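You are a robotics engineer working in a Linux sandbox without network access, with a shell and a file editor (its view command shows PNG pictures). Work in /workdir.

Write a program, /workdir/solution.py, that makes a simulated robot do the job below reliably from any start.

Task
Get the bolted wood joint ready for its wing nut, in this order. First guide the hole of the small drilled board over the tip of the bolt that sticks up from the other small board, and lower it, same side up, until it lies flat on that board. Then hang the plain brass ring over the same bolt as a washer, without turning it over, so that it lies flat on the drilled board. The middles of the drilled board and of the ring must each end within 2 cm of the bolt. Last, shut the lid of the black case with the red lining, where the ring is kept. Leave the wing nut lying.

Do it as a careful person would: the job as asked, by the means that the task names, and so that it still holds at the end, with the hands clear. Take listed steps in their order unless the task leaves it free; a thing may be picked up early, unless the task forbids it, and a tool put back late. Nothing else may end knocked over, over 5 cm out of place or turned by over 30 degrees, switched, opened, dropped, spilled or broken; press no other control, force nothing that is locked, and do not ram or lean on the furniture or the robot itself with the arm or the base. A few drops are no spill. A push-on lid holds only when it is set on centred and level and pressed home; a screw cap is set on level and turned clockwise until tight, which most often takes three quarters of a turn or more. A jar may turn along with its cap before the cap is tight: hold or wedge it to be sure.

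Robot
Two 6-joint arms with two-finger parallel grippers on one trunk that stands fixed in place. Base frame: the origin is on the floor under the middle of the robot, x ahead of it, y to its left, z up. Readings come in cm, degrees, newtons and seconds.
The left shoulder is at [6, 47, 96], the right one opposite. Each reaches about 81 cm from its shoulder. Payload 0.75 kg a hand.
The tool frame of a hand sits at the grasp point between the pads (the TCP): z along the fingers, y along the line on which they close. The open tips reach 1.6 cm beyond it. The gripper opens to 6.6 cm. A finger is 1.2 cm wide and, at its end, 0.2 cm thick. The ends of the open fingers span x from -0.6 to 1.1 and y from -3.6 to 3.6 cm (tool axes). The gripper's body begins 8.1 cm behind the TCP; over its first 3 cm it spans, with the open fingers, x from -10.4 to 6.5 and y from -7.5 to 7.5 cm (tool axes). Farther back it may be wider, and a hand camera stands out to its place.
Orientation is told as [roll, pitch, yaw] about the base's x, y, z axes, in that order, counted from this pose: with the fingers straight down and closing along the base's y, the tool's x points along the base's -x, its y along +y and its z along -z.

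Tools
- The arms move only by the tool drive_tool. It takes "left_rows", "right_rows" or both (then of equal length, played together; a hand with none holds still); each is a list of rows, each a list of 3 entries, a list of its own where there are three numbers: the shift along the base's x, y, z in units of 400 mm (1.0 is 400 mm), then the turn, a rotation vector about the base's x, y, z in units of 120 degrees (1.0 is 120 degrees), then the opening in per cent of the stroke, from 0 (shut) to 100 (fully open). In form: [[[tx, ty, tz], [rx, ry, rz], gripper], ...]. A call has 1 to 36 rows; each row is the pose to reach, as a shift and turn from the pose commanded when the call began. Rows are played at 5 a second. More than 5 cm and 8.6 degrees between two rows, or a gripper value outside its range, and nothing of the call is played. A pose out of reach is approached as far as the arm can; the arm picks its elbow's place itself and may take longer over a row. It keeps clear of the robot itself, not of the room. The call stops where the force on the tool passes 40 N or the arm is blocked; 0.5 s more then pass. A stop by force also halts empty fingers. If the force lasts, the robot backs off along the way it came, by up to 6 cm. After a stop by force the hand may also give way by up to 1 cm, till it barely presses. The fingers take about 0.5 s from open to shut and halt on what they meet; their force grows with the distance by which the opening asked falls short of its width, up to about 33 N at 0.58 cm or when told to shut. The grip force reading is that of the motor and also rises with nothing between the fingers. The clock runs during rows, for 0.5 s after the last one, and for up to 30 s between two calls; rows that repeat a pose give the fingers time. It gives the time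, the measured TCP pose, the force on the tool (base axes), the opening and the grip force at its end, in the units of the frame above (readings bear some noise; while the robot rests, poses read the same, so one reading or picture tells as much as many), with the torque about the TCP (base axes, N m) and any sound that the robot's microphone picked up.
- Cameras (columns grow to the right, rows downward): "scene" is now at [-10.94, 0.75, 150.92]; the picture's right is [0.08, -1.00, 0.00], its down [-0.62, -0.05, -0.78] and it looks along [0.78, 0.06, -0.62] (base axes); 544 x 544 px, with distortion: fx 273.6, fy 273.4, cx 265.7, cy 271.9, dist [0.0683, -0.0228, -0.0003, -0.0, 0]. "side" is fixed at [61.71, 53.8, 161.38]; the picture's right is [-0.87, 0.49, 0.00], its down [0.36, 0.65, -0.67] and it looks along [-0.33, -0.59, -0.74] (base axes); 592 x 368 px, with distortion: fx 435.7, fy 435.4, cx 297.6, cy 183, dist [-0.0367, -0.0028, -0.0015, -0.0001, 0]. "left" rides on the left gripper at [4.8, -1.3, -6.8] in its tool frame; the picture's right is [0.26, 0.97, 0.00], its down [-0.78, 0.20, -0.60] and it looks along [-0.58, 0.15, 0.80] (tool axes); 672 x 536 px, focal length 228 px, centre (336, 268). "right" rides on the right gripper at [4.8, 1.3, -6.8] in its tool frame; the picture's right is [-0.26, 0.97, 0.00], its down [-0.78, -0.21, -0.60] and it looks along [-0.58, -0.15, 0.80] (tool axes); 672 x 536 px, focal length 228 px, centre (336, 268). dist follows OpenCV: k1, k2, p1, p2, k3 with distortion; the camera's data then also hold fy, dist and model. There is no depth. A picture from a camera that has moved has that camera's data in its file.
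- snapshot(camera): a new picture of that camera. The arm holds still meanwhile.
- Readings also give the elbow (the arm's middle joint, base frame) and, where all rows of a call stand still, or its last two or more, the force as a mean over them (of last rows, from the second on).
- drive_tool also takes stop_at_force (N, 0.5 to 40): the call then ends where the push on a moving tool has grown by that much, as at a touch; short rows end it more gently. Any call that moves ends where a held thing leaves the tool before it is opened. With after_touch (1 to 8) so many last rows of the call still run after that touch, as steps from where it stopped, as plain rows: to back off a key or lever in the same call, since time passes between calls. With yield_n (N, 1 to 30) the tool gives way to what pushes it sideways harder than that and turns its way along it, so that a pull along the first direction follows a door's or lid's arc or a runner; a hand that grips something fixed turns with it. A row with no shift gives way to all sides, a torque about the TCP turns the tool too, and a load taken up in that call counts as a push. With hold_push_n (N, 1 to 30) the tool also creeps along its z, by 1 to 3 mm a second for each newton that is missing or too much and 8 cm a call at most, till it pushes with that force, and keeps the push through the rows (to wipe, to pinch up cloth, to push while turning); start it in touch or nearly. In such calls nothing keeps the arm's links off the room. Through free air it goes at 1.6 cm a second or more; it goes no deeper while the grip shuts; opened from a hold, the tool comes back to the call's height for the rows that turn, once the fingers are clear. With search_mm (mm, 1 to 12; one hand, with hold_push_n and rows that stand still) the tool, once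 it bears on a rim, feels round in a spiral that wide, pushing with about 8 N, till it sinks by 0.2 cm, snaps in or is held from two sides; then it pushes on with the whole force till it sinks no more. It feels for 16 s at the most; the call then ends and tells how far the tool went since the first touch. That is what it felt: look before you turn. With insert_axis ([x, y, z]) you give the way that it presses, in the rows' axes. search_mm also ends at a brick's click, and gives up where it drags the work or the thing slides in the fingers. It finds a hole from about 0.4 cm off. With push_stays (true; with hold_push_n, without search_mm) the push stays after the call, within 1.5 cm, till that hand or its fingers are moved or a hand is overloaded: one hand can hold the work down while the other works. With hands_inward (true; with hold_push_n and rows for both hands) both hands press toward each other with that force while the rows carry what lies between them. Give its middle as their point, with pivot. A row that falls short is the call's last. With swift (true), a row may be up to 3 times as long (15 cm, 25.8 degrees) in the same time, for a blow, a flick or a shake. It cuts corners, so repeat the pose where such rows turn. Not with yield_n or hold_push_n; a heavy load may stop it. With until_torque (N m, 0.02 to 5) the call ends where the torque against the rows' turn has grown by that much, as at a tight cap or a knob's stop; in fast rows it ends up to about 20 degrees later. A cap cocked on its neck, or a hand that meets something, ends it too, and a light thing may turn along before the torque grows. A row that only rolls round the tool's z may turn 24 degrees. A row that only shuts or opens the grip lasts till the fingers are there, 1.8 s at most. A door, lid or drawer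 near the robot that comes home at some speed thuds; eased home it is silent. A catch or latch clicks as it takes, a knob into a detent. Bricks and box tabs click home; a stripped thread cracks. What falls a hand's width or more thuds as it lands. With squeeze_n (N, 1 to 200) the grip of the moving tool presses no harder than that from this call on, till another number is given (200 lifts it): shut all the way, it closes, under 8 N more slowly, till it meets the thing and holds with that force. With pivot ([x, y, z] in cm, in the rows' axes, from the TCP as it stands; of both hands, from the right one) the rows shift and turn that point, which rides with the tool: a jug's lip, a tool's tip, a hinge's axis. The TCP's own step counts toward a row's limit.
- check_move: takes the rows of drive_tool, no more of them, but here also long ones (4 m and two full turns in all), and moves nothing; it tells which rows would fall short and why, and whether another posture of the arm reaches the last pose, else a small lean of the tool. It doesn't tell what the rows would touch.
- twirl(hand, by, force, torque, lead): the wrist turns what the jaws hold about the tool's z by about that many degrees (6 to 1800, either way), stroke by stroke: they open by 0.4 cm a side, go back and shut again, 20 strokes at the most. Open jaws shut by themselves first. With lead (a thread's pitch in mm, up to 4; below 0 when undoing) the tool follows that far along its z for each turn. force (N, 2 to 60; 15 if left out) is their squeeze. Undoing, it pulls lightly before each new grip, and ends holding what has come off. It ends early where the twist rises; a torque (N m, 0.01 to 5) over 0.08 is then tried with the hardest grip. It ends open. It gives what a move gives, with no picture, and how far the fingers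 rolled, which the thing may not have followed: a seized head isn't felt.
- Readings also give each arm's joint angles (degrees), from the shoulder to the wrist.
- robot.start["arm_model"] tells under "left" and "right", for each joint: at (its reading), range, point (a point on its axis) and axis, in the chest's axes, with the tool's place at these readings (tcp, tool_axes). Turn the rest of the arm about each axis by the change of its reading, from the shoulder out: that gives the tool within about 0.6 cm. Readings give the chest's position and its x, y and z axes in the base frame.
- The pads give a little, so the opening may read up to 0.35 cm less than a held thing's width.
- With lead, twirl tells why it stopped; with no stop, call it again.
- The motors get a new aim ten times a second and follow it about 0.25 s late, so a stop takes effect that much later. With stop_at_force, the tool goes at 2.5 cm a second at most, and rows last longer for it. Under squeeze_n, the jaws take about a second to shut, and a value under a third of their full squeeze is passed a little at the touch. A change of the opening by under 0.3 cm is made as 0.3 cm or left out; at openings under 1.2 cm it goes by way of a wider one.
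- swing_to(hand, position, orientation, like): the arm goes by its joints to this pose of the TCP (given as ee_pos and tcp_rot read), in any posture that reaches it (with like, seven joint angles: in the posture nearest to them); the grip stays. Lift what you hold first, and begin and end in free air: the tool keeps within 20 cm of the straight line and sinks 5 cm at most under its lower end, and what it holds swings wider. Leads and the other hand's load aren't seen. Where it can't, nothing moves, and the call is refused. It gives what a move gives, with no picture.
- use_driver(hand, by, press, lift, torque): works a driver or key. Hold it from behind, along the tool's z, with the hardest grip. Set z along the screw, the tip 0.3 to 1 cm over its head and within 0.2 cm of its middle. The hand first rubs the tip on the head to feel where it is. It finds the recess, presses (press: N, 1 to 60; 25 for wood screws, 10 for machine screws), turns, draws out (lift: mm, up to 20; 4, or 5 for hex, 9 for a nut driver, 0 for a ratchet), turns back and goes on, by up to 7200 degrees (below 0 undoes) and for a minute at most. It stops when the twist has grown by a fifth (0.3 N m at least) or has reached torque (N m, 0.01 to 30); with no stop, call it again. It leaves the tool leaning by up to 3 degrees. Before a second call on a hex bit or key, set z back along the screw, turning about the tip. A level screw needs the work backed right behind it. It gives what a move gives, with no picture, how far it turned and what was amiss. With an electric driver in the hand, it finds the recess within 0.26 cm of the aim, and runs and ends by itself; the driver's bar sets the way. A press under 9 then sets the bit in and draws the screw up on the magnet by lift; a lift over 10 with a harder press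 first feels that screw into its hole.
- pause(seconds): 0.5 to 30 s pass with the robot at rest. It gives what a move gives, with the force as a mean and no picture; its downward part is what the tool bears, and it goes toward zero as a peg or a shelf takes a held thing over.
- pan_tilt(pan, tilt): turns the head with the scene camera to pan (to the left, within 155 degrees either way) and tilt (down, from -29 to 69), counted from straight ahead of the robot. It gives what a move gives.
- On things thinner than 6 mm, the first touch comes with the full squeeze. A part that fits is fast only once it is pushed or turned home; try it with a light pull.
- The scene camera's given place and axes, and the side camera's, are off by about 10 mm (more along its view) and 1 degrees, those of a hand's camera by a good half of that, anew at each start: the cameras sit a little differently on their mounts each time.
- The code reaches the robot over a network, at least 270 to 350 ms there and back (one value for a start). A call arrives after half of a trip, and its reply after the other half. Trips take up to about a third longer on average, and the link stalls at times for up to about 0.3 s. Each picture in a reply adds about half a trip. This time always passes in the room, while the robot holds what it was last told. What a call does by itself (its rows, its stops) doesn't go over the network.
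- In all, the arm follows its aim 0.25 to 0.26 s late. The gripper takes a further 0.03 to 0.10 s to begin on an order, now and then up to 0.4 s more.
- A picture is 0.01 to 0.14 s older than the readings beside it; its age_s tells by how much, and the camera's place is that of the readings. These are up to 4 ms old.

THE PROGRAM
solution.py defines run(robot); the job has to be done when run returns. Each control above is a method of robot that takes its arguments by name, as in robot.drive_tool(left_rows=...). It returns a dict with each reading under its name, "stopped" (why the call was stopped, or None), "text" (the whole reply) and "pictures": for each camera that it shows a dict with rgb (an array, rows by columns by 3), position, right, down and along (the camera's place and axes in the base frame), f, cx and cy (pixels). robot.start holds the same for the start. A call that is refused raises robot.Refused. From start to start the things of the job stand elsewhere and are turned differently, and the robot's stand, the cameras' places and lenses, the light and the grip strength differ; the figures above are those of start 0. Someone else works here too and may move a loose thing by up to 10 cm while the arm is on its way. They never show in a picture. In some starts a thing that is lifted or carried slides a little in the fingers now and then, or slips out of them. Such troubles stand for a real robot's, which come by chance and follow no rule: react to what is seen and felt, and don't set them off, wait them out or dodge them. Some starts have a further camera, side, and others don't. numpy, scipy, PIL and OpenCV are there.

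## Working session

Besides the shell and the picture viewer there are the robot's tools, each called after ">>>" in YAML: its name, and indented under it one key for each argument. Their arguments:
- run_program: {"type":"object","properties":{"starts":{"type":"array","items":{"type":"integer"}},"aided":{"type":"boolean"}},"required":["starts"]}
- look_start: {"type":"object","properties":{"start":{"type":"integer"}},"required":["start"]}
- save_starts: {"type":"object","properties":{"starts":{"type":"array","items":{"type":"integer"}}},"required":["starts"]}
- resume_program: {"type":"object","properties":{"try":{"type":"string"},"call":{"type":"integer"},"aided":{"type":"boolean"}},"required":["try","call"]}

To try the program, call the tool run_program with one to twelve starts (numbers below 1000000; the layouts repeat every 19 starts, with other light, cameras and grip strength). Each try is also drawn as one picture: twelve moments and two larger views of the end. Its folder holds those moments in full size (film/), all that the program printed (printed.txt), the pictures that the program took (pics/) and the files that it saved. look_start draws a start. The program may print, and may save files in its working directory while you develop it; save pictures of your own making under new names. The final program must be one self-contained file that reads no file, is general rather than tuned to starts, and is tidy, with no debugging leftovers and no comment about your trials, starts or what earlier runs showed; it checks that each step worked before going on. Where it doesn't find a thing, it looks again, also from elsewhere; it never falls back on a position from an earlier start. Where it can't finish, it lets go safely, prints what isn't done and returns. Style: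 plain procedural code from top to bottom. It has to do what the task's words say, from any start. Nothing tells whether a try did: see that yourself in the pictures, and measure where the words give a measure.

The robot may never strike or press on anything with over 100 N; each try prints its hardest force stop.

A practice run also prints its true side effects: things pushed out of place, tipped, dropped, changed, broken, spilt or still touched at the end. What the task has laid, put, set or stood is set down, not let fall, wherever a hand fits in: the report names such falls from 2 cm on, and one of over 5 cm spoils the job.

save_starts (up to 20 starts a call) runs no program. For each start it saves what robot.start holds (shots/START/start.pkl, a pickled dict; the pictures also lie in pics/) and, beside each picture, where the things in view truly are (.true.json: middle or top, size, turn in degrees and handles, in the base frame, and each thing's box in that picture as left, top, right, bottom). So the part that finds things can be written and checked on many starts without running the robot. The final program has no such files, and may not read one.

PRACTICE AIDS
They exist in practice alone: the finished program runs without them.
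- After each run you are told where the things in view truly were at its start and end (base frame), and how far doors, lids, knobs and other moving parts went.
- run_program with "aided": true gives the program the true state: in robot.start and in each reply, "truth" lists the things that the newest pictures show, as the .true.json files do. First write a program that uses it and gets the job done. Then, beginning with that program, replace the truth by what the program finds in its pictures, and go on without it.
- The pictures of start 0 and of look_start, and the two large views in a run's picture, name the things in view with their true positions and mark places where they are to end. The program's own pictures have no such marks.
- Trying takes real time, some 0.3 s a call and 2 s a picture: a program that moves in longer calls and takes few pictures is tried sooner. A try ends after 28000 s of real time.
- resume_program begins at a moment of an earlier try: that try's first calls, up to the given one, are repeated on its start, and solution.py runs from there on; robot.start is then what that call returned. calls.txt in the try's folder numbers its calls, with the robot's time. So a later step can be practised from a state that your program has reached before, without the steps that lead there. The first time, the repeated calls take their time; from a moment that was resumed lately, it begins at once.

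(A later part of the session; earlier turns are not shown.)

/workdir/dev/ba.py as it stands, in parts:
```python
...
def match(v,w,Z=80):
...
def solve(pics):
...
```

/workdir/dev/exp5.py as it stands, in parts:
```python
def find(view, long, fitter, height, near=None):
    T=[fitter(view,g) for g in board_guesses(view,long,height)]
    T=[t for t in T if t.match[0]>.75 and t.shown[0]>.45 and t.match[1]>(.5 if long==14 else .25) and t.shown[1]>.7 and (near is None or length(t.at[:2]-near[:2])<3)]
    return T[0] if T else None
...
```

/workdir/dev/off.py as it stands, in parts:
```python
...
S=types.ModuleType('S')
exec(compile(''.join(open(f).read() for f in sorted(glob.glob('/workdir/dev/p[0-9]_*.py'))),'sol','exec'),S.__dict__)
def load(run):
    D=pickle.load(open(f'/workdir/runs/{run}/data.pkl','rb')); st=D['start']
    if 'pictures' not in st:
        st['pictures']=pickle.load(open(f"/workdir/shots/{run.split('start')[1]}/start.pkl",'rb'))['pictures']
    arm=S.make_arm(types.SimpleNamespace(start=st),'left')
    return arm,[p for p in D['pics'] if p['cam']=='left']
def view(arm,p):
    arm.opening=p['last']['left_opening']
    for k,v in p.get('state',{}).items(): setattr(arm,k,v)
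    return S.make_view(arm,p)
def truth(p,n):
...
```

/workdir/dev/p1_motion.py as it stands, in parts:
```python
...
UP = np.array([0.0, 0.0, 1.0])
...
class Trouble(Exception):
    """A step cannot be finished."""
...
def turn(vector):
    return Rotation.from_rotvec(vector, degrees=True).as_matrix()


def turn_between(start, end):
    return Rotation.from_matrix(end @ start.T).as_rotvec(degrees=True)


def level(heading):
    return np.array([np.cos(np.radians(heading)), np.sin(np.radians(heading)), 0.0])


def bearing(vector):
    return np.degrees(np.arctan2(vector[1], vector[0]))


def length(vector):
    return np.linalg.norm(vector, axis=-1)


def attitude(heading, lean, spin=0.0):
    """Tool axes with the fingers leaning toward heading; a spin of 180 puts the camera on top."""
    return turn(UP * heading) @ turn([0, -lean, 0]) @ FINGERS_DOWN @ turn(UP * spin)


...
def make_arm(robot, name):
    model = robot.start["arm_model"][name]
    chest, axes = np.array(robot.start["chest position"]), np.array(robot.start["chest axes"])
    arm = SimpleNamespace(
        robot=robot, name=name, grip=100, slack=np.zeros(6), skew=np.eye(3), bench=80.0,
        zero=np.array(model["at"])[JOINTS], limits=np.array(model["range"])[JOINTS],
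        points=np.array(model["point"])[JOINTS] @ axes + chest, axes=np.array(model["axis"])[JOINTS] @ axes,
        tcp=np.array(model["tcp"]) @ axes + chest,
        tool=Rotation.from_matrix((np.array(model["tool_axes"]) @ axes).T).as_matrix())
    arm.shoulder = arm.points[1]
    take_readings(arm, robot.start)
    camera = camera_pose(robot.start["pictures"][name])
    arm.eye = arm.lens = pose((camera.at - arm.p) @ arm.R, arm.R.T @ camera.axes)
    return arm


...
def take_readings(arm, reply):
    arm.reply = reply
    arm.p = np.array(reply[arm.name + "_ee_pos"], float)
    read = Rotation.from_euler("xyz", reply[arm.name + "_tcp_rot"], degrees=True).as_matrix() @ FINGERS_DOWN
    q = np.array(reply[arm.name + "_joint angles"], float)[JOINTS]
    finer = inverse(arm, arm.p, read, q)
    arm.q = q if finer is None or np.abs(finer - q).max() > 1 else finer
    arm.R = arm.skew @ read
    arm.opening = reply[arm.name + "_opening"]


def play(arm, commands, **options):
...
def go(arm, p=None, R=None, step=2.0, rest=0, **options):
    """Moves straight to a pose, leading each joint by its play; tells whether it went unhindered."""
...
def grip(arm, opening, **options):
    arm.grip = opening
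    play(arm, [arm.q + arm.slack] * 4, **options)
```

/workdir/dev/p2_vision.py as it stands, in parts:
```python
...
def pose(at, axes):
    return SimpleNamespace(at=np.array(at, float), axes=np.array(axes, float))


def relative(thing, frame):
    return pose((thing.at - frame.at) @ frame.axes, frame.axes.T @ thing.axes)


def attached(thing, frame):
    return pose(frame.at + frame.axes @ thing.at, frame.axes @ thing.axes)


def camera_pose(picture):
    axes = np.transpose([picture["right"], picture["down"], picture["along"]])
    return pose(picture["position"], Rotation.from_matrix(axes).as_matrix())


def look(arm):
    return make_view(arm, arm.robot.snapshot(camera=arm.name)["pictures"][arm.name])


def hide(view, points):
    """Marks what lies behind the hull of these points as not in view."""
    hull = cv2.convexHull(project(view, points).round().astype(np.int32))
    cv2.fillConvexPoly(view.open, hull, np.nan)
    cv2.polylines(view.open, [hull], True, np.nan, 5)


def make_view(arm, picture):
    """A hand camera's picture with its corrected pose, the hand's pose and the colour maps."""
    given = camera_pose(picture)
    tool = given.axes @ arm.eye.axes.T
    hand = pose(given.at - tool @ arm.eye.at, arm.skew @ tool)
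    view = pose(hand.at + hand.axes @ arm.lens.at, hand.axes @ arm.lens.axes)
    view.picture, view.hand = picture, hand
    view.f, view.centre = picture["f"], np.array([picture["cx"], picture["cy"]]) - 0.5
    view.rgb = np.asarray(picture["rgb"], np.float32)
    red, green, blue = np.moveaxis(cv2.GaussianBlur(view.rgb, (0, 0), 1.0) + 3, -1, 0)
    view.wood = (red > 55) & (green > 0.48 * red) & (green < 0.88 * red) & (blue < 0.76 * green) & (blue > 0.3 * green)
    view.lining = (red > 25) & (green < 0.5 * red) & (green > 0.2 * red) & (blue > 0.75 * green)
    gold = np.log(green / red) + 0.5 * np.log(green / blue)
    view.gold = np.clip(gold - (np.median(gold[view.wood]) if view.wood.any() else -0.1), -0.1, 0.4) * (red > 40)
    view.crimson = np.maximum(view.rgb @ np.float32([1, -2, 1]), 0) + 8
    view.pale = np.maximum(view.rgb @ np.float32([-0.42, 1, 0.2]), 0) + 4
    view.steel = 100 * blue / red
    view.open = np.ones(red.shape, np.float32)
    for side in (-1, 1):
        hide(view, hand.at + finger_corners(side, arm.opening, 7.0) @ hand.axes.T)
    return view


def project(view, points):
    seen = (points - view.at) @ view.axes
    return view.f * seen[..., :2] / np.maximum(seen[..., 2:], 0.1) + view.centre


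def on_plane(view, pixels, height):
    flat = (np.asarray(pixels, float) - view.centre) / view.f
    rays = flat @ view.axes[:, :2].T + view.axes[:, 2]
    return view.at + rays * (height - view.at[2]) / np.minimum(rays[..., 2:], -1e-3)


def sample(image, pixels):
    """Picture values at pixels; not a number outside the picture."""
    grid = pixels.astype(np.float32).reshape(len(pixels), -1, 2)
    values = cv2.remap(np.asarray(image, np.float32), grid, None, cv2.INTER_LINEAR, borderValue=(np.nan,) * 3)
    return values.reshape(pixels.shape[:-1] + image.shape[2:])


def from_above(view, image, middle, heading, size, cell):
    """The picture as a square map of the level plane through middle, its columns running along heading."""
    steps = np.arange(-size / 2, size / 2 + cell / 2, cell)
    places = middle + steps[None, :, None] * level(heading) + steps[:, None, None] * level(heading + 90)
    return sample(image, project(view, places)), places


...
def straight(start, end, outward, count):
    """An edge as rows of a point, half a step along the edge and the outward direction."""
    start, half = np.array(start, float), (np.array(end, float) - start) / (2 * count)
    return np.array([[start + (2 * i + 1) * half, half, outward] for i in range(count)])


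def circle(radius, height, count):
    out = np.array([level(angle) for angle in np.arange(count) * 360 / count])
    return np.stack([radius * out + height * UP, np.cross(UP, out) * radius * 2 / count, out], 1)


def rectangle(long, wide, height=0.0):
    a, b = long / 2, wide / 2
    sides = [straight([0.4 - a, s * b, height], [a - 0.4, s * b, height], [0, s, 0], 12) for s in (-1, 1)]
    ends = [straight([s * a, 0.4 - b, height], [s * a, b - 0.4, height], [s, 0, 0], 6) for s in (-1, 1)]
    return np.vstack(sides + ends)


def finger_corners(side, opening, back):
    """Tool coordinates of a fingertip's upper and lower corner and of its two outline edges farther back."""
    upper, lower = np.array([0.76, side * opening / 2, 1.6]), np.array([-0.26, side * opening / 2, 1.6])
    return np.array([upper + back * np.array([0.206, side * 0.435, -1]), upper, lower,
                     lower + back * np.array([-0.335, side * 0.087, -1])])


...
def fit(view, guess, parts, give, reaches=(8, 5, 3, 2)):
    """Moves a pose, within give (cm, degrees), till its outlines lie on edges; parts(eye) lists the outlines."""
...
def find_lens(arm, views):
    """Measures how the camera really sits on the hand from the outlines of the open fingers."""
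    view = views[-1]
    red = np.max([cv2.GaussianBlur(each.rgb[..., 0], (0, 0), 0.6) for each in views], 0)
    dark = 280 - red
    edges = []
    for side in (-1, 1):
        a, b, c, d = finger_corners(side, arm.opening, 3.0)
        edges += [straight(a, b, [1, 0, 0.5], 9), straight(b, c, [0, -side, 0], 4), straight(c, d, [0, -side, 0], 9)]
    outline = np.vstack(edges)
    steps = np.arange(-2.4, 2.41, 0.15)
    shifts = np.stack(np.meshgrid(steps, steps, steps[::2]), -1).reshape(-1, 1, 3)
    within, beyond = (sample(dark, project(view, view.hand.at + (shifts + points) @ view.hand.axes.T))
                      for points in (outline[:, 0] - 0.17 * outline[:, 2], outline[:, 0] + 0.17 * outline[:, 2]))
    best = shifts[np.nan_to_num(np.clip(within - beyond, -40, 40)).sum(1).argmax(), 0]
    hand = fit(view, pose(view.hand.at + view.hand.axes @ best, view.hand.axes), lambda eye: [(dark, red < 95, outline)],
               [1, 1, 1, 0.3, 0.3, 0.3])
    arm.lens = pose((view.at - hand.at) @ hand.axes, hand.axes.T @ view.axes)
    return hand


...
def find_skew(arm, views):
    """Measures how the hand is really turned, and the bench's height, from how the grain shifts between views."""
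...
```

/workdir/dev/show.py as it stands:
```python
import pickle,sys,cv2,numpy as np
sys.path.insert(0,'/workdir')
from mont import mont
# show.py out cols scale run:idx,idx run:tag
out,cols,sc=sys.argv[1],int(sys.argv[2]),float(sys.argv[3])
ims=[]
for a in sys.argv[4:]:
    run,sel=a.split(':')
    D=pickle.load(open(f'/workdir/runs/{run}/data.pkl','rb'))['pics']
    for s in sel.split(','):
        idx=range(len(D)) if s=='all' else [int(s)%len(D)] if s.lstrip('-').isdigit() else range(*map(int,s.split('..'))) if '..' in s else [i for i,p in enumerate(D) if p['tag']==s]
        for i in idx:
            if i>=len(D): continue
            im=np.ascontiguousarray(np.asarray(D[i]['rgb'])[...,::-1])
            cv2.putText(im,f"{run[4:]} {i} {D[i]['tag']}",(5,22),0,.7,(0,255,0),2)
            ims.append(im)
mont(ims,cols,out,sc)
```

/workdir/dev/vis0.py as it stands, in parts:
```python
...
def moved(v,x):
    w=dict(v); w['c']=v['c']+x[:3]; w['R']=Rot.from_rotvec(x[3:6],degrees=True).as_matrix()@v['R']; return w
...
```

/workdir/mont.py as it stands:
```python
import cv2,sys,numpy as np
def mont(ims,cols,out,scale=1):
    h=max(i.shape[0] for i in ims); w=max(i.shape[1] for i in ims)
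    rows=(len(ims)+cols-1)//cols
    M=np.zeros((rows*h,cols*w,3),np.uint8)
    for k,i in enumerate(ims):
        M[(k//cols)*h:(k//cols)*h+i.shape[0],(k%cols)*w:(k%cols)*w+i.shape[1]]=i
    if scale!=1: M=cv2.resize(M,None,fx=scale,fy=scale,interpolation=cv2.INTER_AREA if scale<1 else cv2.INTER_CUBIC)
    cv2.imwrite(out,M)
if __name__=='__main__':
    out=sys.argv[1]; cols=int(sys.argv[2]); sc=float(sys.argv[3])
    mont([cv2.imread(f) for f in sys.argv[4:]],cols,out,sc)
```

```bash
cd /workdir/dev && python3 - <<'E'
s=open('p1_motion.py').read()
s=s.replace('''robot=robot, name=name, grip=100, slack=np.zeros(6), skew=np.eye(3), bench=80.0,''','''robot=robot, name=name, grip=100, slack=np.zeros(6), skew=np.eye(3), bench=80.0, held=None, heard="",''')
s=s.replace('''    camera = camera_pose(robot.start["pictures"][name])
    arm.eye = arm.lens = pose((camera.at - arm.p) @ arm.R, arm.R.T @ camera.axes)
''','')
s=s.replace('''    arm.opening = reply[arm.name + "_opening"]
''','''    arm.opening = reply[arm.name + "_opening"]
    arm.heard += str(reply.get("heard") or "")
''')
s+='''

def travel(arm, p, R=None, step=2.0):
    """Moves through free air, and once more where the first move ends far off."""
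    for _ in range(2):
        if not go(arm, p, R, step, rest=1):
            raise Trouble(f"the {arm.name} hand was stopped: {arm.reply['stopped']}")
        if length(arm.p - p) < 0.6:
            return


def rise(arm, height):
    if arm.p[2] < height - 0.5:
        travel(arm, np.r_[arm.p[:2], height], step=1.5)


def push(arm, shift, rows=4):
    """Shifts the commanded pose, however far the tool lags behind it; tells whether it went unhindered."""
    steps = [[(shift * k / rows / 40).tolist(), [0, 0, 0], float(arm.grip)] for k in range(1, rows + 1)]
    take_readings(arm, arm.robot.drive_tool(**{arm.name + "_rows": steps}))
    return not arm.reply["stopped"]
'''
open('p1_motion.py','w').write(s)

s=open('p2_vision.py').read()
s=s.replace('''    view = pose(hand.at + hand.axes @ arm.lens.at, hand.axes @ arm.lens.axes)
''','''    view = attached(arm.lens, hand)
''')
s=s.replace('''    view.crimson =''','''    view.yellow = np.clip(np.log(green / blue), 0, 0.6)
    view.crimson =''')
s=s.replace("    arm.lens = pose((view.at - hand.at) @ hand.axes, hand.axes.T @ view.axes)\n","    arm.lens = relative(view, hand)\n")
open('p2_vision.py','w').write(s)
E
cat > p3_things.py <<'E'


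# ---------------------------------------------------------------- the things of the job

DRILLED_LENGTH, BOLTED_LENGTH, BOARD_WIDTH, BOARD_THICKNESS = 14.0, 16.0, 5.0, 1.9
HOLE_RADIUS, BOLT_RADIUS, BOLT_HEIGHT = 0.5, 0.4, 4.3
RING_RADIUS, RING_BORE, RING_THICKNESS = 2.53, 1.75, 0.8
CASE_LENGTH, CASE_WIDTH, CASE_HEIGHT = 19.8, 14.8, 5.0   # measured over the lining
LID_LENGTH, LID_DEPTH, LID_OPEN = 15.4, 2.3, 104.0
LYING = [1.5, 1.5, 1.0, 0.7, 0.7, 5]   # how far the first guess of a level thing's pose may be off


def board_guesses(view, long, height):
    """The poses at which a pale wooden rectangle stands out best on the level plane at this height."""
    cell = 0.25
    a, b = round(long / 2 / cell), round(BOARD_WIDTH / 2 / cell)
    middle = np.r_[on_plane(view, view.centre - [0, 90], height)[:2], height]
    size = np.clip(2.6 * (view.at[2] - height), 2.5 * long, 64)
    maps = np.dstack([np.log(cv2.GaussianBlur(view.pale, (0, 0), 0.8)), view.wood]) * view.open[..., None]
    found = []
    for heading in range(0, 180, 4):
        flat, places = from_above(view, maps, middle, heading, size, cell)
        score = -1.5 * cv2.blur(np.nan_to_num(1 - flat[..., 1]), (2 * a - 3, 2 * b - 3))
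        for axis, reach, box, weight in ((0, b, (2 * a, 1), 0.3), (1, a, (1, 2 * b), 0.2)):
            for side in (-1, 1):
                within, beyond = np.roll(flat, side, axis), np.roll(flat, -2 * side, axis)
                step = np.nan_to_num(np.clip((within[..., 0] - beyond[..., 0]) / 0.25, -1, 1) * within[..., 1])
                score += weight * np.roll(cv2.blur(step, box), -side * reach, axis)
        peaks = (score == cv2.dilate(score, np.ones((9, 9)))) & (score > 0.3)
        found += [(value, heading, place) for value, place in zip(score[peaks], places[peaks])]
    guesses = []
    for _, heading, place in sorted(found, key=lambda each: -each[0]):
        if all(length(place - other.at) > 1.2 for other in guesses):
            guesses.append(pose(place, turn(UP * heading)))
    return guesses[:5]


def bolt_outline(eye, height):
    """The far rim of the bolt's tip and the two sides of its shank."""
    rim = circle(BOLT_RADIUS, height, 16)
    aside = level(bearing(eye) + 90)
    parts = [rim[np.sum((eye - rim[:, 0]) * rim[:, 2], 1) < 0]]
    if length(eye[:2]) > 1.5:
        parts += [straight(s * BOLT_RADIUS * aside, s * BOLT_RADIUS * aside + height * UP, s * aside, 5) for s in (-1, 1)]
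    return np.vstack(parts)


def fit_board(view, guess, long, bolt, give=LYING):
    """Fits a board's top, with a bolt of this height in its middle, or else with a hole there."""
    pale = view.pale * view.open
    mark = (view.steel if bolt else 300 - view.rgb[..., 0]) * view.open
    return fit(view, guess, lambda eye: [(pale, view.wood, rectangle(long, BOARD_WIDTH)),
                                         (mark, mark > 0, bolt_outline(eye, bolt) if bolt else circle(HOLE_RADIUS, 0, 12))], give)


def find_board(view, long, bolt, height, last=None):
    """The board near its last pose, or else anywhere in the view; None if it is not seen."""
    def candidates():
        if last is not None:
            yield last
        yield from board_guesses(view, long, height)

    for guess in candidates():
        board = fit_board(view, guess, long, bolt)
        log("    board", long, bolt, board.at, np.array(board.match), np.array(board.shown))  # DEV
        if board.match[0] > 0.75 and board.shown[0] > 0.45 and board.match[1] > (0.25 if bolt else 0.49) and board.shown[1] > 0.7:
            return board
    return None


def find_tip(view, board, gap):
    """How far the bolt's tip, a dark disc seen through the held board, lies aside of the hole; None if it is not seen."""
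    local = SimpleNamespace(f=view.f, centre=view.centre, **vars(relative(view, board)))
    pixels = project(view, board.at).round() + np.mgrid[-24:25, -24:25].reshape(2, -1).T
    pixels = pixels[length(on_plane(local, pixels, 0)) < HOLE_RADIUS + 0.1]
    top, bottom, below = (on_plane(local, pixels, -depth)[:, :2] for depth in (0, BOARD_THICKNESS, BOARD_THICKNESS + gap))
    shade = np.sqrt(np.nan_to_num(sample(view.rgb[..., 0], pixels)) + 1)

    def explain(x):
        hole = expit((HOLE_RADIUS - length(top - x[:2])) / 0.02)
        through = hole * expit((HOLE_RADIUS - length(bottom - x[:2])) / 0.025)
        tip = through * expit((BOLT_RADIUS - length(below - x[:2] - x[2:])) / 0.025)
        regions = np.c_[1 - hole, hole - through, through - tip, tip]
        shades = np.linalg.solve(regions.T @ regions + 0.01 * np.eye(4), regions.T @ shade)
        return (regions @ shades - shade) / shade.mean(), shades, tip.sum()

    def cost(x):
        error, shades, area = explain(x)
        return error @ error if shades[3] < shades[2] and area > 8 else np.inf

    steps = np.arange(-0.9, 0.91, 0.075)
    x = min((np.array([0, 0, a, b]) for a in steps for b in steps), key=cost)
    x = least_squares(lambda x: np.r_[explain(x)[0], 10 * x[:2]], x, x_scale=0.05, max_nfev=20).x
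    _, (face, _, wood, tip), area = explain(x)
    log("    tip", x, face ** 2, wood ** 2, tip ** 2, area)  # DEV
    return board.axes @ np.r_[x[2:], -gap] * [1, 1, 0] if tip < 0.52 * face and tip < 0.72 * wood and area > 12 else None


def ring_guess(view, height):
    """The pose at which a golden ring stands out best on the level plane at this height."""
    cell = 0.15
    middle = np.r_[on_plane(view, view.centre - [0, 90], height)[:2], height]
    flat, places = from_above(view, view.gold * view.open, middle, 0, np.clip(2.6 * (view.at[2] - height), 24, 64), cell)
    flat = np.clip(np.nan_to_num(flat), 0, 0.2)
    radius = length(np.mgrid[-25:26, -25:26].T * cell)
    bands = [(radius > low) & (radius < high) for low, high in ((RING_BORE + 0.1, RING_RADIUS - 0.1), (0.9, 1.5), (2.9, 3.5))]
    score = cv2.filter2D(flat, -1, sum(weight * band / band.sum() for weight, band in zip((1, -0.6, -0.6), bands)))
    return pose(places.reshape(-1, 3)[score.argmax()], np.eye(3))


def find_ring(view, heights, last=None):
    """The ring near its last pose, or else anywhere at one of these heights; None if it is not seen."""
    def fitted(guess, image):
        image = (image + 0.2) * view.open
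        return fit(view, guess, lambda eye: [(image, view.yellow > 0.3, circle(RING_RADIUS, 0, 42))], [1.5, 1.5, 1, 0.7, 0.7, 0.01])

    guesses = ([] if last is None else [last]) + [ring_guess(view, height) for height in heights]
    rings = [fitted(guess, image) for guess in guesses for image in (view.yellow, np.clip(view.gold, -0.03, 0.15))]
    log("    ring", [(r.at, round(float(r.match[0]), 2), round(float(r.shown[0]), 2)) for r in rings])  # DEV
    ring = max(rings, key=lambda each: each.match[0] * (each.shown[0] > 0.6))
    return ring if ring.match[0] > 0.6 and ring.shown[0] > 0.6 else None


def lining_seen(view, height):
    """The middle of the dark red in view, laid on the level plane at this height; None if there is little of it."""
    places = on_plane(view, np.argwhere(cv2.erode(np.uint8(view.lining), np.ones((3, 3))))[:, ::-1], height)
    places = places[length(places - view.at) < 60]
    return np.median(places, 0) if len(places) > 800 else None


def case_guesses(view, height):
    """Poses of the case's rim that share a corner with a patch of lining."""
    mask = cv2.morphologyEx(cv2.medianBlur(np.uint8(view.lining), 3), cv2.MORPH_CLOSE, np.ones((3, 3)))
    guesses = []
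    for contour in sorted(cv2.findContours(mask, cv2.RETR_EXTERNAL, cv2.CHAIN_APPROX_SIMPLE)[0], key=cv2.contourArea)[-2:]:
        patch = on_plane(view, cv2.convexHull(contour)[:, 0], height)
        sides = np.roll(patch, 1, 0) - patch
        for side in sides[np.argsort(-length(sides))[:3]]:
            for axes in (turn(UP * bearing(side)), turn(UP * (bearing(side) + 90))):
                low, high = (patch @ axes).min(0), (patch @ axes).max(0)
                spare = [CASE_LENGTH, CASE_WIDTH, 0] - (high - low)
                for corner in ([1, 1, 0], [1, -1, 0], [-1, 1, 0], [-1, -1, 0]):
                    at = axes @ ((low + high + spare * corner) / 2)
                    known = any(length(at - each.at) < 0.8 and abs(each.axes[:, 0] @ axes[:, 0]) > 0.995 for each in guesses)
                    if -2.5 < spare.min() and spare.max() < 8 and not known:
                        guesses.append(pose(at, axes))
    return guesses


def find_case(view, height):
    """The rim of the open case; None if it is not seen."""
    crimson = view.crimson * view.open
    outline = rectangle(CASE_LENGTH, CASE_WIDTH)
    for guess in case_guesses(view, height):
        case = fit(view, guess, lambda eye: [(crimson, crimson > 25, outline)], [1.5, 1.5, 1.5, 3, 3, 5], (10, 6, 3, 2))
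        log("    case", case.at, np.array(case.match), np.array(case.shown))  # DEV
        if case.match[0] > 0.9 and case.shown[0] > 0.6:
            return case
    return None
E
cat > p4_task.py <<'E'


# ---------------------------------------------------------------- looking round and handling

LEAN = 30.0   # with this lean the hand's camera looks straight down past the fingertips
OVERHEAD = attitude(0, LEAN, 180)
LOOKOUTS = [(38, 14), (44, 16), (42, 20), (36, 26), (36, 5), (48, 26), (46, 6), (30, 16)]


def set_up(left, right):
    """Clears the view, turns the left hand's camera to the top and measures how it sits."""
    travel(right, [22, -30, 116], attitude(0, 0))
    travel(left, [34, 14, 110], attitude(0, 10, 90))
    travel(left, [36, 12, 105], OVERHEAD)
    left.eye = left.lens = relative(camera_pose(snapshot(left)), pose(left.p, left.R))
    pictures = []
    for spot in LOOKOUTS[:3]:
        travel(left, [*spot, left.bench + 20], OVERHEAD)
        pictures.append(snapshot(left))
    find_lens(left, [make_view(left, picture) for picture in pictures])
    for _ in range(2):
        n = find_skew(left, [make_view(left, picture) for picture in pictures])
    log("skew", n, turn_between(np.eye(3), left.skew), left.bench, left.lens.at)  # DEV
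    return [make_view(left, picture) for picture in pictures]


def search(arm, find, name):
    """Looks for a thing from where the hand is, then from each lookout."""
    thing = find(look(arm))
    for spot in LOOKOUTS:
        if thing is not None:
            return thing
        rise(arm, arm.bench + 20)
        travel(arm, [*spot, arm.bench + 20], OVERHEAD)
        thing = find(look(arm))
    if thing is None:
        raise Trouble(f"{name} was not found")
    return thing


def least_heading(arm, p):
    """The heading farthest to the right that the wrist allows at p with the camera on top."""
    return bearing(p - arm.shoulder) + 12


def stretched(arm, p):
    """Tool axes with which the arm reaches far out to p."""
    lean = np.degrees(np.arcsin(np.clip((length((p - arm.shoulder)[:2]) - 58.3) / 20, 0, 0.8)))
    return attitude(least_heading(arm, p), max(LEAN, lean), 180)


def close_in(arm, thing, grasp, follow, heights):
    """Comes down on a thing by stages, looking after each, and starts over where it has been moved."""
    stage = 0
    for _ in range(20):
        aim = grasp(thing)
        travel(arm, aim.at + heights[stage] * UP, aim.axes, step=2.0 if heights[stage] > 3 else 0.8)
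        before, thing = thing, follow(look(arm), thing)
        if thing is None:
            break
        off = grasp(thing).at + heights[stage] * UP - arm.p
        log("  close", heights[stage], thing.at, np.degrees(thing.axes[:2, 2]), off)  # DEV
        if length(thing.at - before.at) > 1.5:
            rise(arm, aim.at[2] + heights[0])
            stage = 0
        elif stage < len(heights) - 1:
            stage += length(off[:2]) < 0.4 + 0.3 * heights[stage + 1]
        elif np.abs(off).max() < 0.22:
            return thing
    raise Trouble("the hand could not close in")


def take(arm, thing, width):
    """Shuts the fingers on a thing of this width and notes how it sits in the hand."""
    arm.origin = pose(arm.p, arm.R)
    grip(arm, 0)
    log("  grip", arm.opening)  # DEV
    if abs(arm.opening - width) > 0.4:
        raise Trouble("the grasp missed")
    arm.held = relative(thing, arm.origin)
    arm.held.at[1] = 0.0


def carry(arm, at, heading, step=2.0):
    """Brings the held thing, level, to a place and heading."""
    R = turn(UP * heading) @ arm.held.axes.T
    travel(arm, at - R @ arm.held.at, R, step)
    if arm.opening < 3:
        raise Trouble("the thing slipped out of the fingers")


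def release(arm):
    grip(arm, 100)
    arm.held = None
    travel(arm, arm.p + 2.5 * UP, step=0.6)
    rise(arm, arm.bench + 13)


def let_go(arm):
    """Sets what the hand holds back where it was taken, opens the fingers and rises clear."""
    if arm.held is not None and arm.opening > 3:
        height = max(arm.bench + 10, arm.origin.at[2] + 3)
        go(arm, np.r_[arm.p[:2], height], step=1.0)
        go(arm, np.r_[arm.origin.at[:2], height], arm.origin.axes)
        go(arm, arm.origin.at, arm.origin.axes, step=0.8)
    release(arm)


def attempt(step, arm, *details):
    """Does a step; after trouble it lets go and begins the step again, a few times."""
    for tries_left in range(4, -1, -1):
        try:
            return step(arm, *details)
        except Trouble as trouble:
            log("TROUBLE", trouble)  # DEV
            let_go(arm)
            if not tries_left:
                raise


# ---------------------------------------------------------------- the drilled board

def see_drilled(arm, view, last=None):
    return find_board(view, DRILLED_LENGTH, 0, arm.bench + BOARD_THICKNESS, last)


def see_bolted(arm, view, last=None):
    return find_board(view, BOLTED_LENGTH, BOLT_HEIGHT, arm.bench + BOARD_THICKNESS, last)


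def see_held_board(arm):
    """Looks, follows the board's slides in the fingers and masks it; gives the view and the board."""
    view = look(arm)
    board = fit_board(view, attached(arm.held, view.hand), DRILLED_LENGTH, 0, [1, 1, 1, 3, 3, 3])
    log("    held", relative(board, view.hand).at, np.degrees(board.axes[:2, 2]), np.array(board.match))  # DEV
    if board.match[0] > 0.55:
        arm.held = relative(board, view.hand)
    board = attached(arm.held, view.hand)
    corners = np.array([[a * DRILLED_LENGTH / 2, b * BOARD_WIDTH / 2, 0] for a in (-1, 1) for b in (-1, 1)])
    hide(view, board.at + corners @ board.axes.T)
    return view, board


def take_board(arm, board):
    """Grasps the drilled board across its middle, the camera over the hole; gives the height of its top."""
    def heading(board):
        least = least_heading(arm, board.at)
        return max(least, (bearing(board.axes[:, 0]) - least + 25) % 180 + least - 25)

    def grasp(board):
        ahead = np.clip((OVERHEAD @ arm.lens.at)[0], 0.2, 0.9)
        return pose(board.at - ahead * level(heading(board)), attitude(heading(board), LEAN, 180))

    board = close_in(arm, board, grasp, lambda view, last: see_drilled(arm, view, last), (11, 5, 2.2, 0))
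    take(arm, pose(board.at, turn(UP * heading(board))), BOARD_WIDTH)
    see_held_board(arm)
    return board.at[2]


def clear_heading(arm, view, bolted):
    """The heading at which the drilled board has most room beyond the bolt."""
    least = least_heading(arm, bolted.at)
    clutter = (~view.wood | (view.gold > 0.12)) * view.open
    spots = np.array([[a, b, 0] for a in np.arange(4, 8.6, 0.25) for b in np.arange(-3.75, 3.8, 0.25)])

    def crowding(heading):
        covered = np.nan_to_num(sample(clutter, project(view, bolted.at + spots @ turn(UP * heading).T)))
        return covered.mean() + 0.001 * abs(heading - least - 15)

    return min(least + np.arange(0, 90, 5), key=crowding)


def sight_bolt(arm, bolted, height):
    """Finds the bolt from beside it, where the held board does not hide it."""
    spots = [np.array([x - 2, y + 8, height]) for x, y in LOOKOUTS]
    if bolted is not None:
        spots = [np.r_[bolted.at[:2], height] + [back, aside, 0] for back, aside in ((-2, 13), (-6, 17))] + spots
    for spot in spots:
        carry(arm, spot, max(-10, least_heading(arm, spot)))
        view, _ = see_held_board(arm)
        found = see_bolted(arm, view, bolted)
        if found is not None:
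            return found, clear_heading(arm, view, found)
    raise Trouble("the bolt was not found")


def thread(arm, tip, heading):
    """Lines the hole up with the bolt's tip and sinks it on; gives the tip's place, or None if it is not there."""
    gap, missed = 1.3, 0
    for _ in range(30):
        carry(arm, tip + (BOARD_THICKNESS + gap) * UP, heading, step=2.0 if gap > 1 else 0.5)
        view, board = see_held_board(arm)
        aside = find_tip(view, board, max(board.at[2] - BOARD_THICKNESS - tip[2], 0))
        log("  hover", gap, board.at - BOARD_THICKNESS * UP - tip, aside, dev_offset())  # DEV
        if aside is None:
            missed += 1
            if missed > 5:
                return None
            tip = tip + (0.8 * level(heading + 90 * missed) - 0.8 * level(heading + 90 * missed - 90) * (missed > 1))
            continue
        tip = np.r_[(board.at - BOARD_THICKNESS * board.axes[:, 2] + aside)[:2], tip[2]]
        if gap < 1 and length(aside) < 0.15:
            for depth in (0.7, 1.5):
                R = turn(UP * heading) @ arm.held.axes.T
                go(arm, tip + (BOARD_THICKNESS - depth) * UP - R @ arm.held.at, R, step=0.25, rest=1)
                sunk = tip[2] + BOARD_THICKNESS - (arm.p + arm.R @ arm.held.at)[2]
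                see_held_board(arm); log("  sunk", depth, sunk, dev_offset())  # DEV
                if sunk < depth - 0.45:
                    break
            else:
                return tip
        gap = 0.6
    raise Trouble("the hole did not go over the bolt")


def lower(arm, at, heading):
    """Lowers the held thing till it bears lightly at this place."""
    R = turn(UP * heading) @ arm.held.axes.T
    for _ in range(3):
        go(arm, at - 0.3 * UP - R @ arm.held.at, R, step=0.4, rest=1)
        above = (arm.p + arm.R @ arm.held.at - at)[2]
        log("  lower", above, dev_offset())  # DEV
        if above < 0.35 or arm.opening < 3:
            return
    raise Trouble("the thing did not go down")


def mount_board(arm, views):
    """Puts the drilled board over the bolt; gives its pose there."""
    bolted = next(filter(None, (see_bolted(arm, view) for view in views)), None)
    board = next(filter(None, (see_drilled(arm, view) for view in views)), None)
    views.clear()
    board = board or search(arm, lambda view: see_drilled(arm, view), "the drilled board")
    top = take_board(arm, board)
    height = top + BOLT_HEIGHT + BOARD_THICKNESS + 1.6
    travel(arm, arm.p + (height - top) * UP, step=1.5)
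    for _ in range(3):
        bolted, heading = sight_bolt(arm, bolted, height)
        log("bolt", bolted.at, heading)  # DEV
        tip = thread(arm, np.r_[bolted.at[:2], top + BOLT_HEIGHT], heading)
        if tip is not None:
            joint = pose(np.r_[tip[:2], top + BOARD_THICKNESS], turn(UP * heading))
            lower(arm, joint.at, heading)
            release(arm)
            return joint
    raise Trouble("the bolt did not show through the hole")


# ---------------------------------------------------------------- the ring

def see_joint(arm, view, last):
    return find_board(view, DRILLED_LENGTH, BOLT_HEIGHT - BOARD_THICKNESS, last.at[2], last)


def sight_case(arm):
    """Finds the open case and leaves the hand over it."""
    height = arm.bench + CASE_HEIGHT
    rise(arm, arm.bench + 18)
    red = search(arm, lambda view: lining_seen(view, height), "the case")
    for back, aside in ((13, 3), (13, 3), (17, 6), (10, 6)):
        heading = least_heading(arm, red)
        spot = red - back * level(heading) + aside * level(heading - 90) * 0 + 13 * UP + [-1, 0, 0]
        travel(arm, spot, stretched(arm, red + [-4, 4, 0]))
        view = look(arm)
        case = find_case(view, height)
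        if case is not None:
            return case, view
        again = lining_seen(view, height)
        red = red if again is None else again
    raise Trouble("the case was not found")


def hang_ring(arm, joint):
    """Takes the ring and lays it round the bolt; gives the case's pose."""
    case, view = sight_case(arm)
    ring = find_ring(view, [case.at[2] + 0.45])
    if ring is None:
        raise Trouble("the ring was not found")

    def grasp(ring):
        R = stretched(arm, ring.at)
        return pose(ring.at - 0.13 * level(least_heading(arm, ring.at)) - 0.35 * UP - R @ finger_corners(0, 0, 0)[2], R)

    ring = close_in(arm, ring, grasp, lambda view, last: find_ring(view, [last.at[2]], last), (4.5, 1.8, 0))
    log("  ring in case", relative(ring, case).at)  # DEV
    take(arm, pose(ring.at, turn(UP * least_heading(arm, ring.at))), 2 * RING_RADIUS)
    look(arm)  # DEV
    travel(arm, arm.p + 3 * UP, step=0.8)
    heading = least_heading(arm, joint.at) + 5
    for back, up in ((4, 6), (0, 4)):
        carry(arm, joint.at - back * level(heading) + up * UP, heading)
        seen = see_joint(arm, look(arm), joint)
        log("  joint", seen and seen.at - joint.at)  # DEV
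    lower(arm, joint.at + RING_THICKNESS / 2 * UP, heading)
    look(arm)  # DEV
    release(arm)
    view = look(arm)
    ring = find_ring(view, [joint.at[2] + RING_THICKNESS / 2])
    log("  ring laid", ring and ring.at - joint.at, see_joint(arm, view, joint) is not None)  # DEV
    return case


# ---------------------------------------------------------------- the lid

def shut_lid(arm, case):
    """Eases the lid down between the open fingers, then presses it till its catch clicks."""
    back = level(bearing(case.axes[:, 1] * np.sign(case.axes[:, 1] @ case.at)))
    aside = np.cross(UP, back)
    hinge = case.at + LID_LENGTH / 2 * back + aside

    def on_lid(angle, along, out):
        return hinge + turn(aside * angle) @ (out * UP - along * back)

    heading = bearing(hinge + 8 * back - arm.shoulder)
    down = attitude(heading, 33)[:, 2]
    far = np.cross(aside, down) / length(np.cross(aside, down)) * -1
    R = np.c_[np.cross(-far, down), -far, down]
    start = on_lid(LID_OPEN, LID_LENGTH, LID_DEPTH) + 2 * back - 2 * UP - 1.6 * down - 3.3 * far
    travel(arm, np.r_[(hinge - 20 * back + 4 * aside)[:2], hinge[2] + 27], R)
    travel(arm, start + 7 * UP, R)
    travel(arm, start, R, step=1.0)
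    for angle in (95, 82, 70):
        go(arm, on_lid(angle, LID_LENGTH, LID_DEPTH) + 1.2 * down - 3.3 * far, R, step=1.0)
    for angle in (45, 30, 15):
        go(arm, on_lid(angle, LID_LENGTH, 0) + 0.4 * down + 3.3 * far, R, step=1.0)
    go(arm, arm.p - 3.5 * back - 0.5 * UP, R, step=0.4)
    travel(arm, arm.p + 4 * UP)
    arm.grip = 0
    R = attitude(heading + 10, 10)
    travel(arm, on_lid(0, LID_LENGTH - 1.8, LID_DEPTH + 2.5) - 1.6 * R[:, 2], R)
    depth = 0
    while "click" not in arm.heard and depth < 12 and push(arm, -(1.5 if depth < 1 else 0.6) * UP):
        depth += 1.5 if depth < 1 else 0.6
        log("  press", depth, arm.p, arm.reply["right_wrist_force"], arm.heard)  # DEV
    push(arm, (depth + 8) * UP, 10)
    if "click" not in arm.heard:
        raise Trouble("the lid's catch did not click")


def run(robot):
    dev_start(robot)  # DEV
    left, right = make_arm(robot, "left"), make_arm(robot, "right")
    try:
        views = set_up(left, right)
        joint = attempt(mount_board, left, views)
        case = attempt(hang_ring, left, joint)
        rise(left, left.bench + 18)
        travel(left, [34, 18, left.bench + 20], attitude(-20, 45, 180))
        shut_lid(right, case)
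        look(left)  # DEV
    except (Trouble, robot.Refused) as trouble:
        print("Not done:", trouble)
    finally:  # DEV
        dump(robot)  # DEV
E
python3 - <<'E'
s=open('p2_vision.py').read()
s=s.replace('''def look(arm):
    return make_view(arm, arm.robot.snapshot(camera=arm.name)["pictures"][arm.name])
''','''def snapshot(arm):
    return arm.robot.snapshot(camera=arm.name)["pictures"][arm.name]


def look(arm):
    return make_view(arm, snapshot(arm))
''')
open('p2_vision.py','w').write(s)
E
cat > dbg.py <<'E'


import pickle, time, sys
PICS = []
LOG = None
np.set_printoptions(precision=2, suppress=True, linewidth=220, legacy='1.25')
def log(*a):
    print(*[round(x, 2) if isinstance(x, float) else x for x in a], file=LOG, flush=True)
def dev_start(robot):
    global LOG
    LOG = open('log.txt', 'w')
def snapshot(arm):
    r = arm.robot.snapshot(camera=arm.name)
    f = sys._getframe(1)
    while f.f_code.co_name in ('look', 'see_held_board'): f = f.f_back
    p = dict(r['pictures'][arm.name]); p['cam'] = arm.name; p['tag'] = f.f_code.co_name
    p['read'] = {k: v for k, v in r.items() if k != 'pictures'}
    p['last'] = {k: v for k, v in arm.reply.items() if k != 'pictures'}
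    p['state'] = {k: getattr(arm, k) for k in ('skew', 'bench', 'lens', 'eye', 'held') if hasattr(arm, k)}
    q = dict(p); q['rgb'] = cv2.imencode('.png', np.asarray(p['rgb']), [cv2.IMWRITE_PNG_COMPRESSION, 1])[1]
    PICS.append(q)
    log(f"  [pic {len(PICS) - 1} {p['tag']}] t={arm.reply['t']}")
    return p
def truth(name):
    for p in PICS[::-1]:
        for t in p['read'].get('truth', []):
            if t['name'] == name:
                return t
def dev_offset():
    a, b = truth('drilled board'), truth('board with bolt')
    return a and b and ('true', np.array(b['centre']) - a['centre'] + [0, 0, 4.05], a['tilt'])
def dump(robot):
    start = dict(robot.start); start['pictures'] = {k: {a: b for a, b in v.items() if a != 'rgb'} for k, v in start.get('pictures', {}).items()}
    pickle.dump(dict(pics=PICS, start=start), open('data.pkl', 'wb'))
    del PICS[:]
E
python3 - <<'E'
s=open('off.py').read()
s=s.replace("def load(run):\n","S.log=lambda *a:None\ndef load(run):\n")
s=s.replace("    arm=S.make_arm(types.SimpleNamespace(start=st),'left')\n","    arm=S.make_arm(types.SimpleNamespace(start=st),'left')\n    arm.eye=arm.lens=S.relative(S.camera_pose(st['pictures']['left']),S.pose(arm.p,arm.R))\n")
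s=s.replace("    return S.make_view(arm,p)","    if p['rgb'].ndim<3: p=dict(p,rgb=cv2.imdecode(p['rgb'],1))\n    return S.make_view(arm,p)")
open('off.py','w').write(s)
s=open('show.py').read()
s=s.replace("im=np.ascontiguousarray(np.asarray(D[i]['rgb'])[...,::-1])","im=D[i]['rgb']; im=np.ascontiguousarray((cv2.imdecode(im,1) if im.ndim<3 else im)[...,::-1])")
open('show.py','w').write(s)
E
cat > ../build.sh <<'E'
#!/bin/bash
# development build
cd /workdir; cat dev/p[0-9]_*.py dev/dbg.py ${1:+dev/$1.py} > solution.py; python3 -m pyflakes solution.py 2>/dev/null | head; python3 -c "import ast;ast.parse(open('/workdir/solution.py').read())"
E
cd .. && ./build.sh; python3 - <<'E'
import numpy as np,sys
sys.path.insert(0,'/workdir/dev')
from off import *
aside=np.array([.05,1,0]);back=np.cross(aside,S.UP); down=S.attitude(30,33)[:,2]
far=-np.cross(aside,down); far/=S.length(far); print(far, S.turn(aside*104)@(-back))
x=-(aside-down*(aside@down)); x/=S.length(x); print(np.c_[x,np.cross(down,x),down]); print(np.c_[np.cross(-far,down),-far,down])
E
```

```text
[ 0.88 -0.04  0.48] [ 0.24 -0.01  0.97]
[[ 0.09 -0.88  0.47]
 [-0.96  0.04  0.27]
 [-0.26 -0.48 -0.84]]
[[ 0.09 -0.88  0.47]
 [-0.96  0.04  0.27]
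 [-0.26 -0.48 -0.84]]
```

>>> run_program:
  starts: [0,1,3]
  aided: true

```text
start 0: the program ran to its end; ended at 249 s after 151 calls; force stops 0; side effects: none; picture: runs/012_start0/film.png
truly, at the start (base frame, cm): drilled board middle [39.1, 24.4, 80.9], turned -90.0 degrees; board with bolt middle [44.4, 6.4, 83.1], turned 22.0 degrees; brass ring middle [37.9, -10.3, 85.4], turned -90.0 degrees; red-lined case lid middle [52.7, -15.4, 92.2], turned to 104.0 degrees (shut 0.0, open 104.0); cleaner spray trigger middle [41.7, -30.1, 102.6], turned to -0.0 degrees (shut 0.0, open 22.0); buffing pad middle [37.9, -10.3, 82.9], turned -90.0 degrees; weed control spray trigger middle [50.9, -29.5, 102.6], turned to -0.0 degrees (shut 0.0, open 22.0); cleaner spray bottle middle [39.3, -32.8, 93.5], turned -132.0 degrees; red-lined case middle [42.0, -14.8, 82.5], turned -93.0 degrees; coiled black cable middle [43.8, -18.4, 81.6]; weed control spray bottle middle [48.5, -32.2, 93.5], turned -132.0 degrees; glue bottle cap middle [30.8, -48.3, 91.1], turned -150.0 degrees; wing nut middle [57.0, 13.0, 81.0], turned -90.0 degrees; small screwdriver middle [52.7, 31.2, 82.0], turned -2.0 degrees; glue bottle middle [30.8, -48.3, 86.2], turned -150.0 degrees; smoked plastic case lid middle [69.9, -12.2, 104.3], turned to -0.0 degrees (shut 0.0, open 100.0)
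truly, at the end (base frame, cm): drilled board middle [44.5, 6.3, 82.8], turned -110.0 degrees; board with bolt middle [44.4, 6.4, 83.1], turned 22.0 degrees; brass ring middle [44.4, 6.3, 84.2], turned -73.0 degrees; red-lined case lid middle [41.9, -15.0, 86.2], turned to -0.0 degrees (shut 0.0, open 104.0); buffing pad middle [37.7, -10.7, 82.9], turned -90.0 degrees; red-lined case middle [42.0, -15.0, 82.5], turned -92.0 degrees; coiled black cable middle [43.8, -18.6, 81.6]; cleaner spray trigger middle [41.7, -30.1, 102.6], turned to -0.0 degrees (shut 0.0, open 22.0); cleaner spray bottle middle [39.3, -32.8, 93.5], turned -132.0 degrees; weed control spray trigger middle [50.9, -29.5, 102.6], turned to -0.0 degrees (shut 0.0, open 22.0); weed control spray bottle middle [48.5, -32.2, 93.5], turned -132.0 degrees; small screwdriver middle [52.7, 31.2, 82.0], turned -2.0 degrees; pliers handle middle [48.7, 33.6, 80.4], turned to 0.0 degrees (shut 0.0, open 30.0); wing nut middle [57.0, 13.0, 81.0], turned -90.0 degrees; pliers middle [48.5, 35.5, 80.4], turned -12.0 degrees; bent chrome tube middle [57.7, 30.3, 81.1], turned -106.0 degrees
truly, parts that move: red-lined case lid turns from 0 (shut) to 104 (open) degrees: 104 at the start, -0 to 104 on the way, -0 at the end; cleaner spray trigger turns from 0 (shut) to 22 (open) degrees: -0 at the start, -0 to -0 on the way, -0 at the end; weed control spray trigger turns from 0 (shut) to 22 (open) degrees: -0 at the start, -0 to -0 on the way, -0 at the end; smoked plastic case lid turns from 0 (shut) to 100 (open) degrees: -0 at the start, -0 to -0 on the way, -0 at the end; pliers handle turns from 0 (shut) to 30 (open) degrees: 0 at the start, 0 to 0 on the way, 0 at the end; oilstone box lid turns from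 0 (shut) to 108 (open) degrees: 108 at the start, 108 to 108 on the way, 108 at the end; parts organiser lid turns from 0 (shut) to 92 (open) degrees: -0 at the start, -0 to -0 on the way, -0 at the end; clear storage box lid turns from 0 (shut) to 100 (open) degrees: -0 at the start, -0 to -0 on the way, -0 at the end

start 1: the program ran to its end; ended at 201 s after 124 calls; force stops 0; side effects: none; picture: runs/012_start1/film.png
truly, at the start (base frame, cm): drilled board middle [44.2, 20.6, 80.9], turned -90.0 degrees; board with bolt middle [49.9, 4.2, 83.1], turned -50.0 degrees; brass ring middle [42.9, -15.3, 85.4], turned -90.0 degrees; red-lined case lid middle [57.7, -20.4, 92.2], turned to 104.0 degrees (shut 0.0, open 104.0); cleaner spray trigger middle [46.7, -35.1, 102.6], turned to -0.0 degrees (shut 0.0, open 22.0); weed control spray trigger middle [55.9, -34.5, 102.6], turned to -0.0 degrees (shut 0.0, open 22.0); cleaner spray bottle middle [44.3, -37.8, 93.5], turned -132.0 degrees; buffing pad middle [42.9, -15.3, 82.9], turned -90.0 degrees; weed control spray bottle middle [53.5, -37.2, 93.5], turned -132.0 degrees; red-lined case middle [47.0, -19.8, 82.5], turned -93.0 degrees; coiled black cable middle [48.8, -23.4, 81.6]; glue bottle cap middle [35.8, -53.3, 91.1], turned -150.0 degrees; glue bottle middle [35.8, -53.3, 86.2], turned -150.0 degrees; putty tin middle [46.3, -58.5, 90.8], turned -150.0 degrees; smoked plastic case lid middle [74.9, -17.1, 104.3], turned to -0.0 degrees (shut 0.0, open 100.0); steel rod middle [50.3, -61.2, 97.2], turned 2.0 degrees
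truly, at the end (base frame, cm): drilled board middle [49.8, 4.2, 82.8], turned -108.0 degrees; board with bolt middle [49.9, 4.2, 83.1], turned -50.0 degrees; brass ring middle [50.4, 4.5, 84.2], turned -69.0 degrees; red-lined case lid middle [46.7, -19.9, 86.2], turned to -0.0 degrees (shut 0.0, open 104.0); buffing pad middle [42.6, -15.4, 82.9], turned -90.0 degrees; red-lined case middle [46.8, -19.9, 82.5], turned -92.0 degrees; cleaner spray trigger middle [46.7, -35.1, 102.6], turned to -0.0 degrees (shut 0.0, open 22.0); coiled black cable middle [48.6, -23.5, 81.6]; cleaner spray bottle middle [44.3, -37.8, 93.5], turned -132.0 degrees; weed control spray trigger middle [55.9, -34.5, 102.6], turned to -0.0 degrees (shut 0.0, open 22.0); weed control spray bottle middle [53.5, -37.2, 93.5], turned -132.0 degrees; small screwdriver middle [57.7, 26.2, 82.0], turned -2.0 degrees; pliers handle middle [53.7, 28.6, 80.4], turned to 0.0 degrees (shut 0.0, open 30.0); pliers middle [53.5, 30.5, 80.4], turned -12.0 degrees; bent chrome tube middle [62.6, 25.3, 81.1], turned -106.0 degrees; glue bottle cap middle [35.8, -53.3, 91.1], turned -150.0 degrees
truly, parts that move: red-lined case lid turns from 0 (shut) to 104 (open) degrees: 104 at the start, -0 to 104 on the way, -0 at the end; cleaner spray trigger turns from 0 (shut) to 22 (open) degrees: -0 at the start, -0 to -0 on the way, -0 at the end; weed control spray trigger turns from 0 (shut) to 22 (open) degrees: -0 at the start, -0 to -0 on the way, -0 at the end; smoked plastic case lid turns from 0 (shut) to 100 (open) degrees: -0 at the start, -0 to -0 on the way, -0 at the end; pliers handle turns from 0 (shut) to 30 (open) degrees: 0 at the start, 0 to 0 on the way, 0 at the end; oilstone box lid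 turns from 0 (shut) to 108 (open) degrees: 108 at the start, 108 to 108 on the way, 108 at the end; hand drill crank turns from 0 (shut) to 360 (open) degrees: 0 at the start, 0 to 0 on the way, 0 at the end; hand drill chuck turns from 0 (shut) to 360 (open) degrees: 0 at the start, 0 to 0 on the way, 0 at the end

start 3: the program ran to its end; ended at 89 s after 61 calls; force stops 0; side effects: none; picture: runs/012_start3/film.png
truly, at the start (base frame, cm): drilled board middle [37.3, 19.0, 80.9], turned -90.0 degrees; board with bolt middle [39.6, 4.6, 83.1], turned -95.0 degrees; brass ring middle [37.9, -15.3, 85.4], turned -90.0 degrees; red-lined case lid middle [52.7, -20.4, 92.2], turned to 104.0 degrees (shut 0.0, open 104.0); cleaner spray trigger middle [41.7, -35.1, 102.6], turned to -0.0 degrees (shut 0.0, open 22.0); weed control spray trigger middle [50.9, -34.5, 102.6], turned to -0.0 degrees (shut 0.0, open 22.0); cleaner spray bottle middle [39.3, -37.8, 93.5], turned -132.0 degrees; buffing pad middle [37.9, -15.3, 82.9], turned -90.0 degrees; weed control spray bottle middle [48.5, -37.2, 93.5], turned -132.0 degrees; red-lined case middle [42.0, -19.8, 82.5], turned -93.0 degrees; coiled black cable middle [43.8, -23.4, 81.6]; glue bottle cap middle [30.8, -53.3, 91.1], turned -150.0 degrees; wing nut middle [57.0, 8.0, 81.0], turned -90.0 degrees; small screwdriver middle [52.7, 26.2, 82.0], turned -2.0 degrees; smoked plastic case lid middle [69.9, -17.2, 104.3], turned to -0.0 degrees (shut 0.0, open 100.0); pliers handle middle [48.7, 28.6, 80.4], turned to 0.0 degrees (shut 0.0, open 30.0)
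truly, at the end (base frame, cm): drilled board middle [39.9, 4.9, 82.8], turned -113.0 degrees; board with bolt middle [39.8, 4.8, 83.1], turned -95.0 degrees; brass ring middle [36.9, -22.3, 80.8], turned 39.0 degrees; red-lined case lid middle [52.5, -20.4, 92.2], turned to 104.0 degrees (shut 0.0, open 104.0); buffing pad middle [38.0, -15.5, 82.9], turned -100.0 degrees; red-lined case middle [41.8, -19.8, 82.5], turned -93.0 degrees; coiled black cable middle [43.6, -23.5, 81.6]; cleaner spray trigger middle [41.7, -35.1, 102.6], turned to -0.0 degrees (shut 0.0, open 22.0); cleaner spray bottle middle [39.3, -37.8, 93.5], turned -132.0 degrees; weed control spray bottle middle [48.5, -37.2, 93.5], turned -132.0 degrees; weed control spray trigger middle [50.9, -34.5, 102.6], turned to -0.0 degrees (shut 0.0, open 22.0); wing nut middle [57.0, 8.0, 81.0], turned -90.0 degrees; smoked plastic case middle [70.0, -17.2, 101.0], turned -90.0 degrees; parts organiser lid middle [70.3, -16.8, 87.8], turned to -0.0 degrees (shut 0.0, open 92.0); smoked plastic case lid middle [69.9, -17.2, 104.3], turned to -0.0 degrees (shut 0.0, open 100.0); parts organiser middle [70.3, -16.8, 83.4], turned -90.0 degrees
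truly, parts that move: red-lined case lid turns from 0 (shut) to 104 (open) degrees: 104 at the start, 104 to 104 on the way, 104 at the end; cleaner spray trigger turns from 0 (shut) to 22 (open) degrees: -0 at the start, -0 to -0 on the way, -0 at the end; weed control spray trigger turns from 0 (shut) to 22 (open) degrees: -0 at the start, -0 to -0 on the way, -0 at the end; smoked plastic case lid turns from 0 (shut) to 100 (open) degrees: -0 at the start, -0 to -0 on the way, -0 at the end; pliers handle turns from 0 (shut) to 30 (open) degrees: 0 at the start, 0 to 0 on the way, 0 at the end; parts organiser lid turns from 0 (shut) to 92 (open) degrees: -0 at the start, -0 to -0 on the way, -0 at the end
Not done: the left arm does not reach [37.4, -14.9, 96.1]
```

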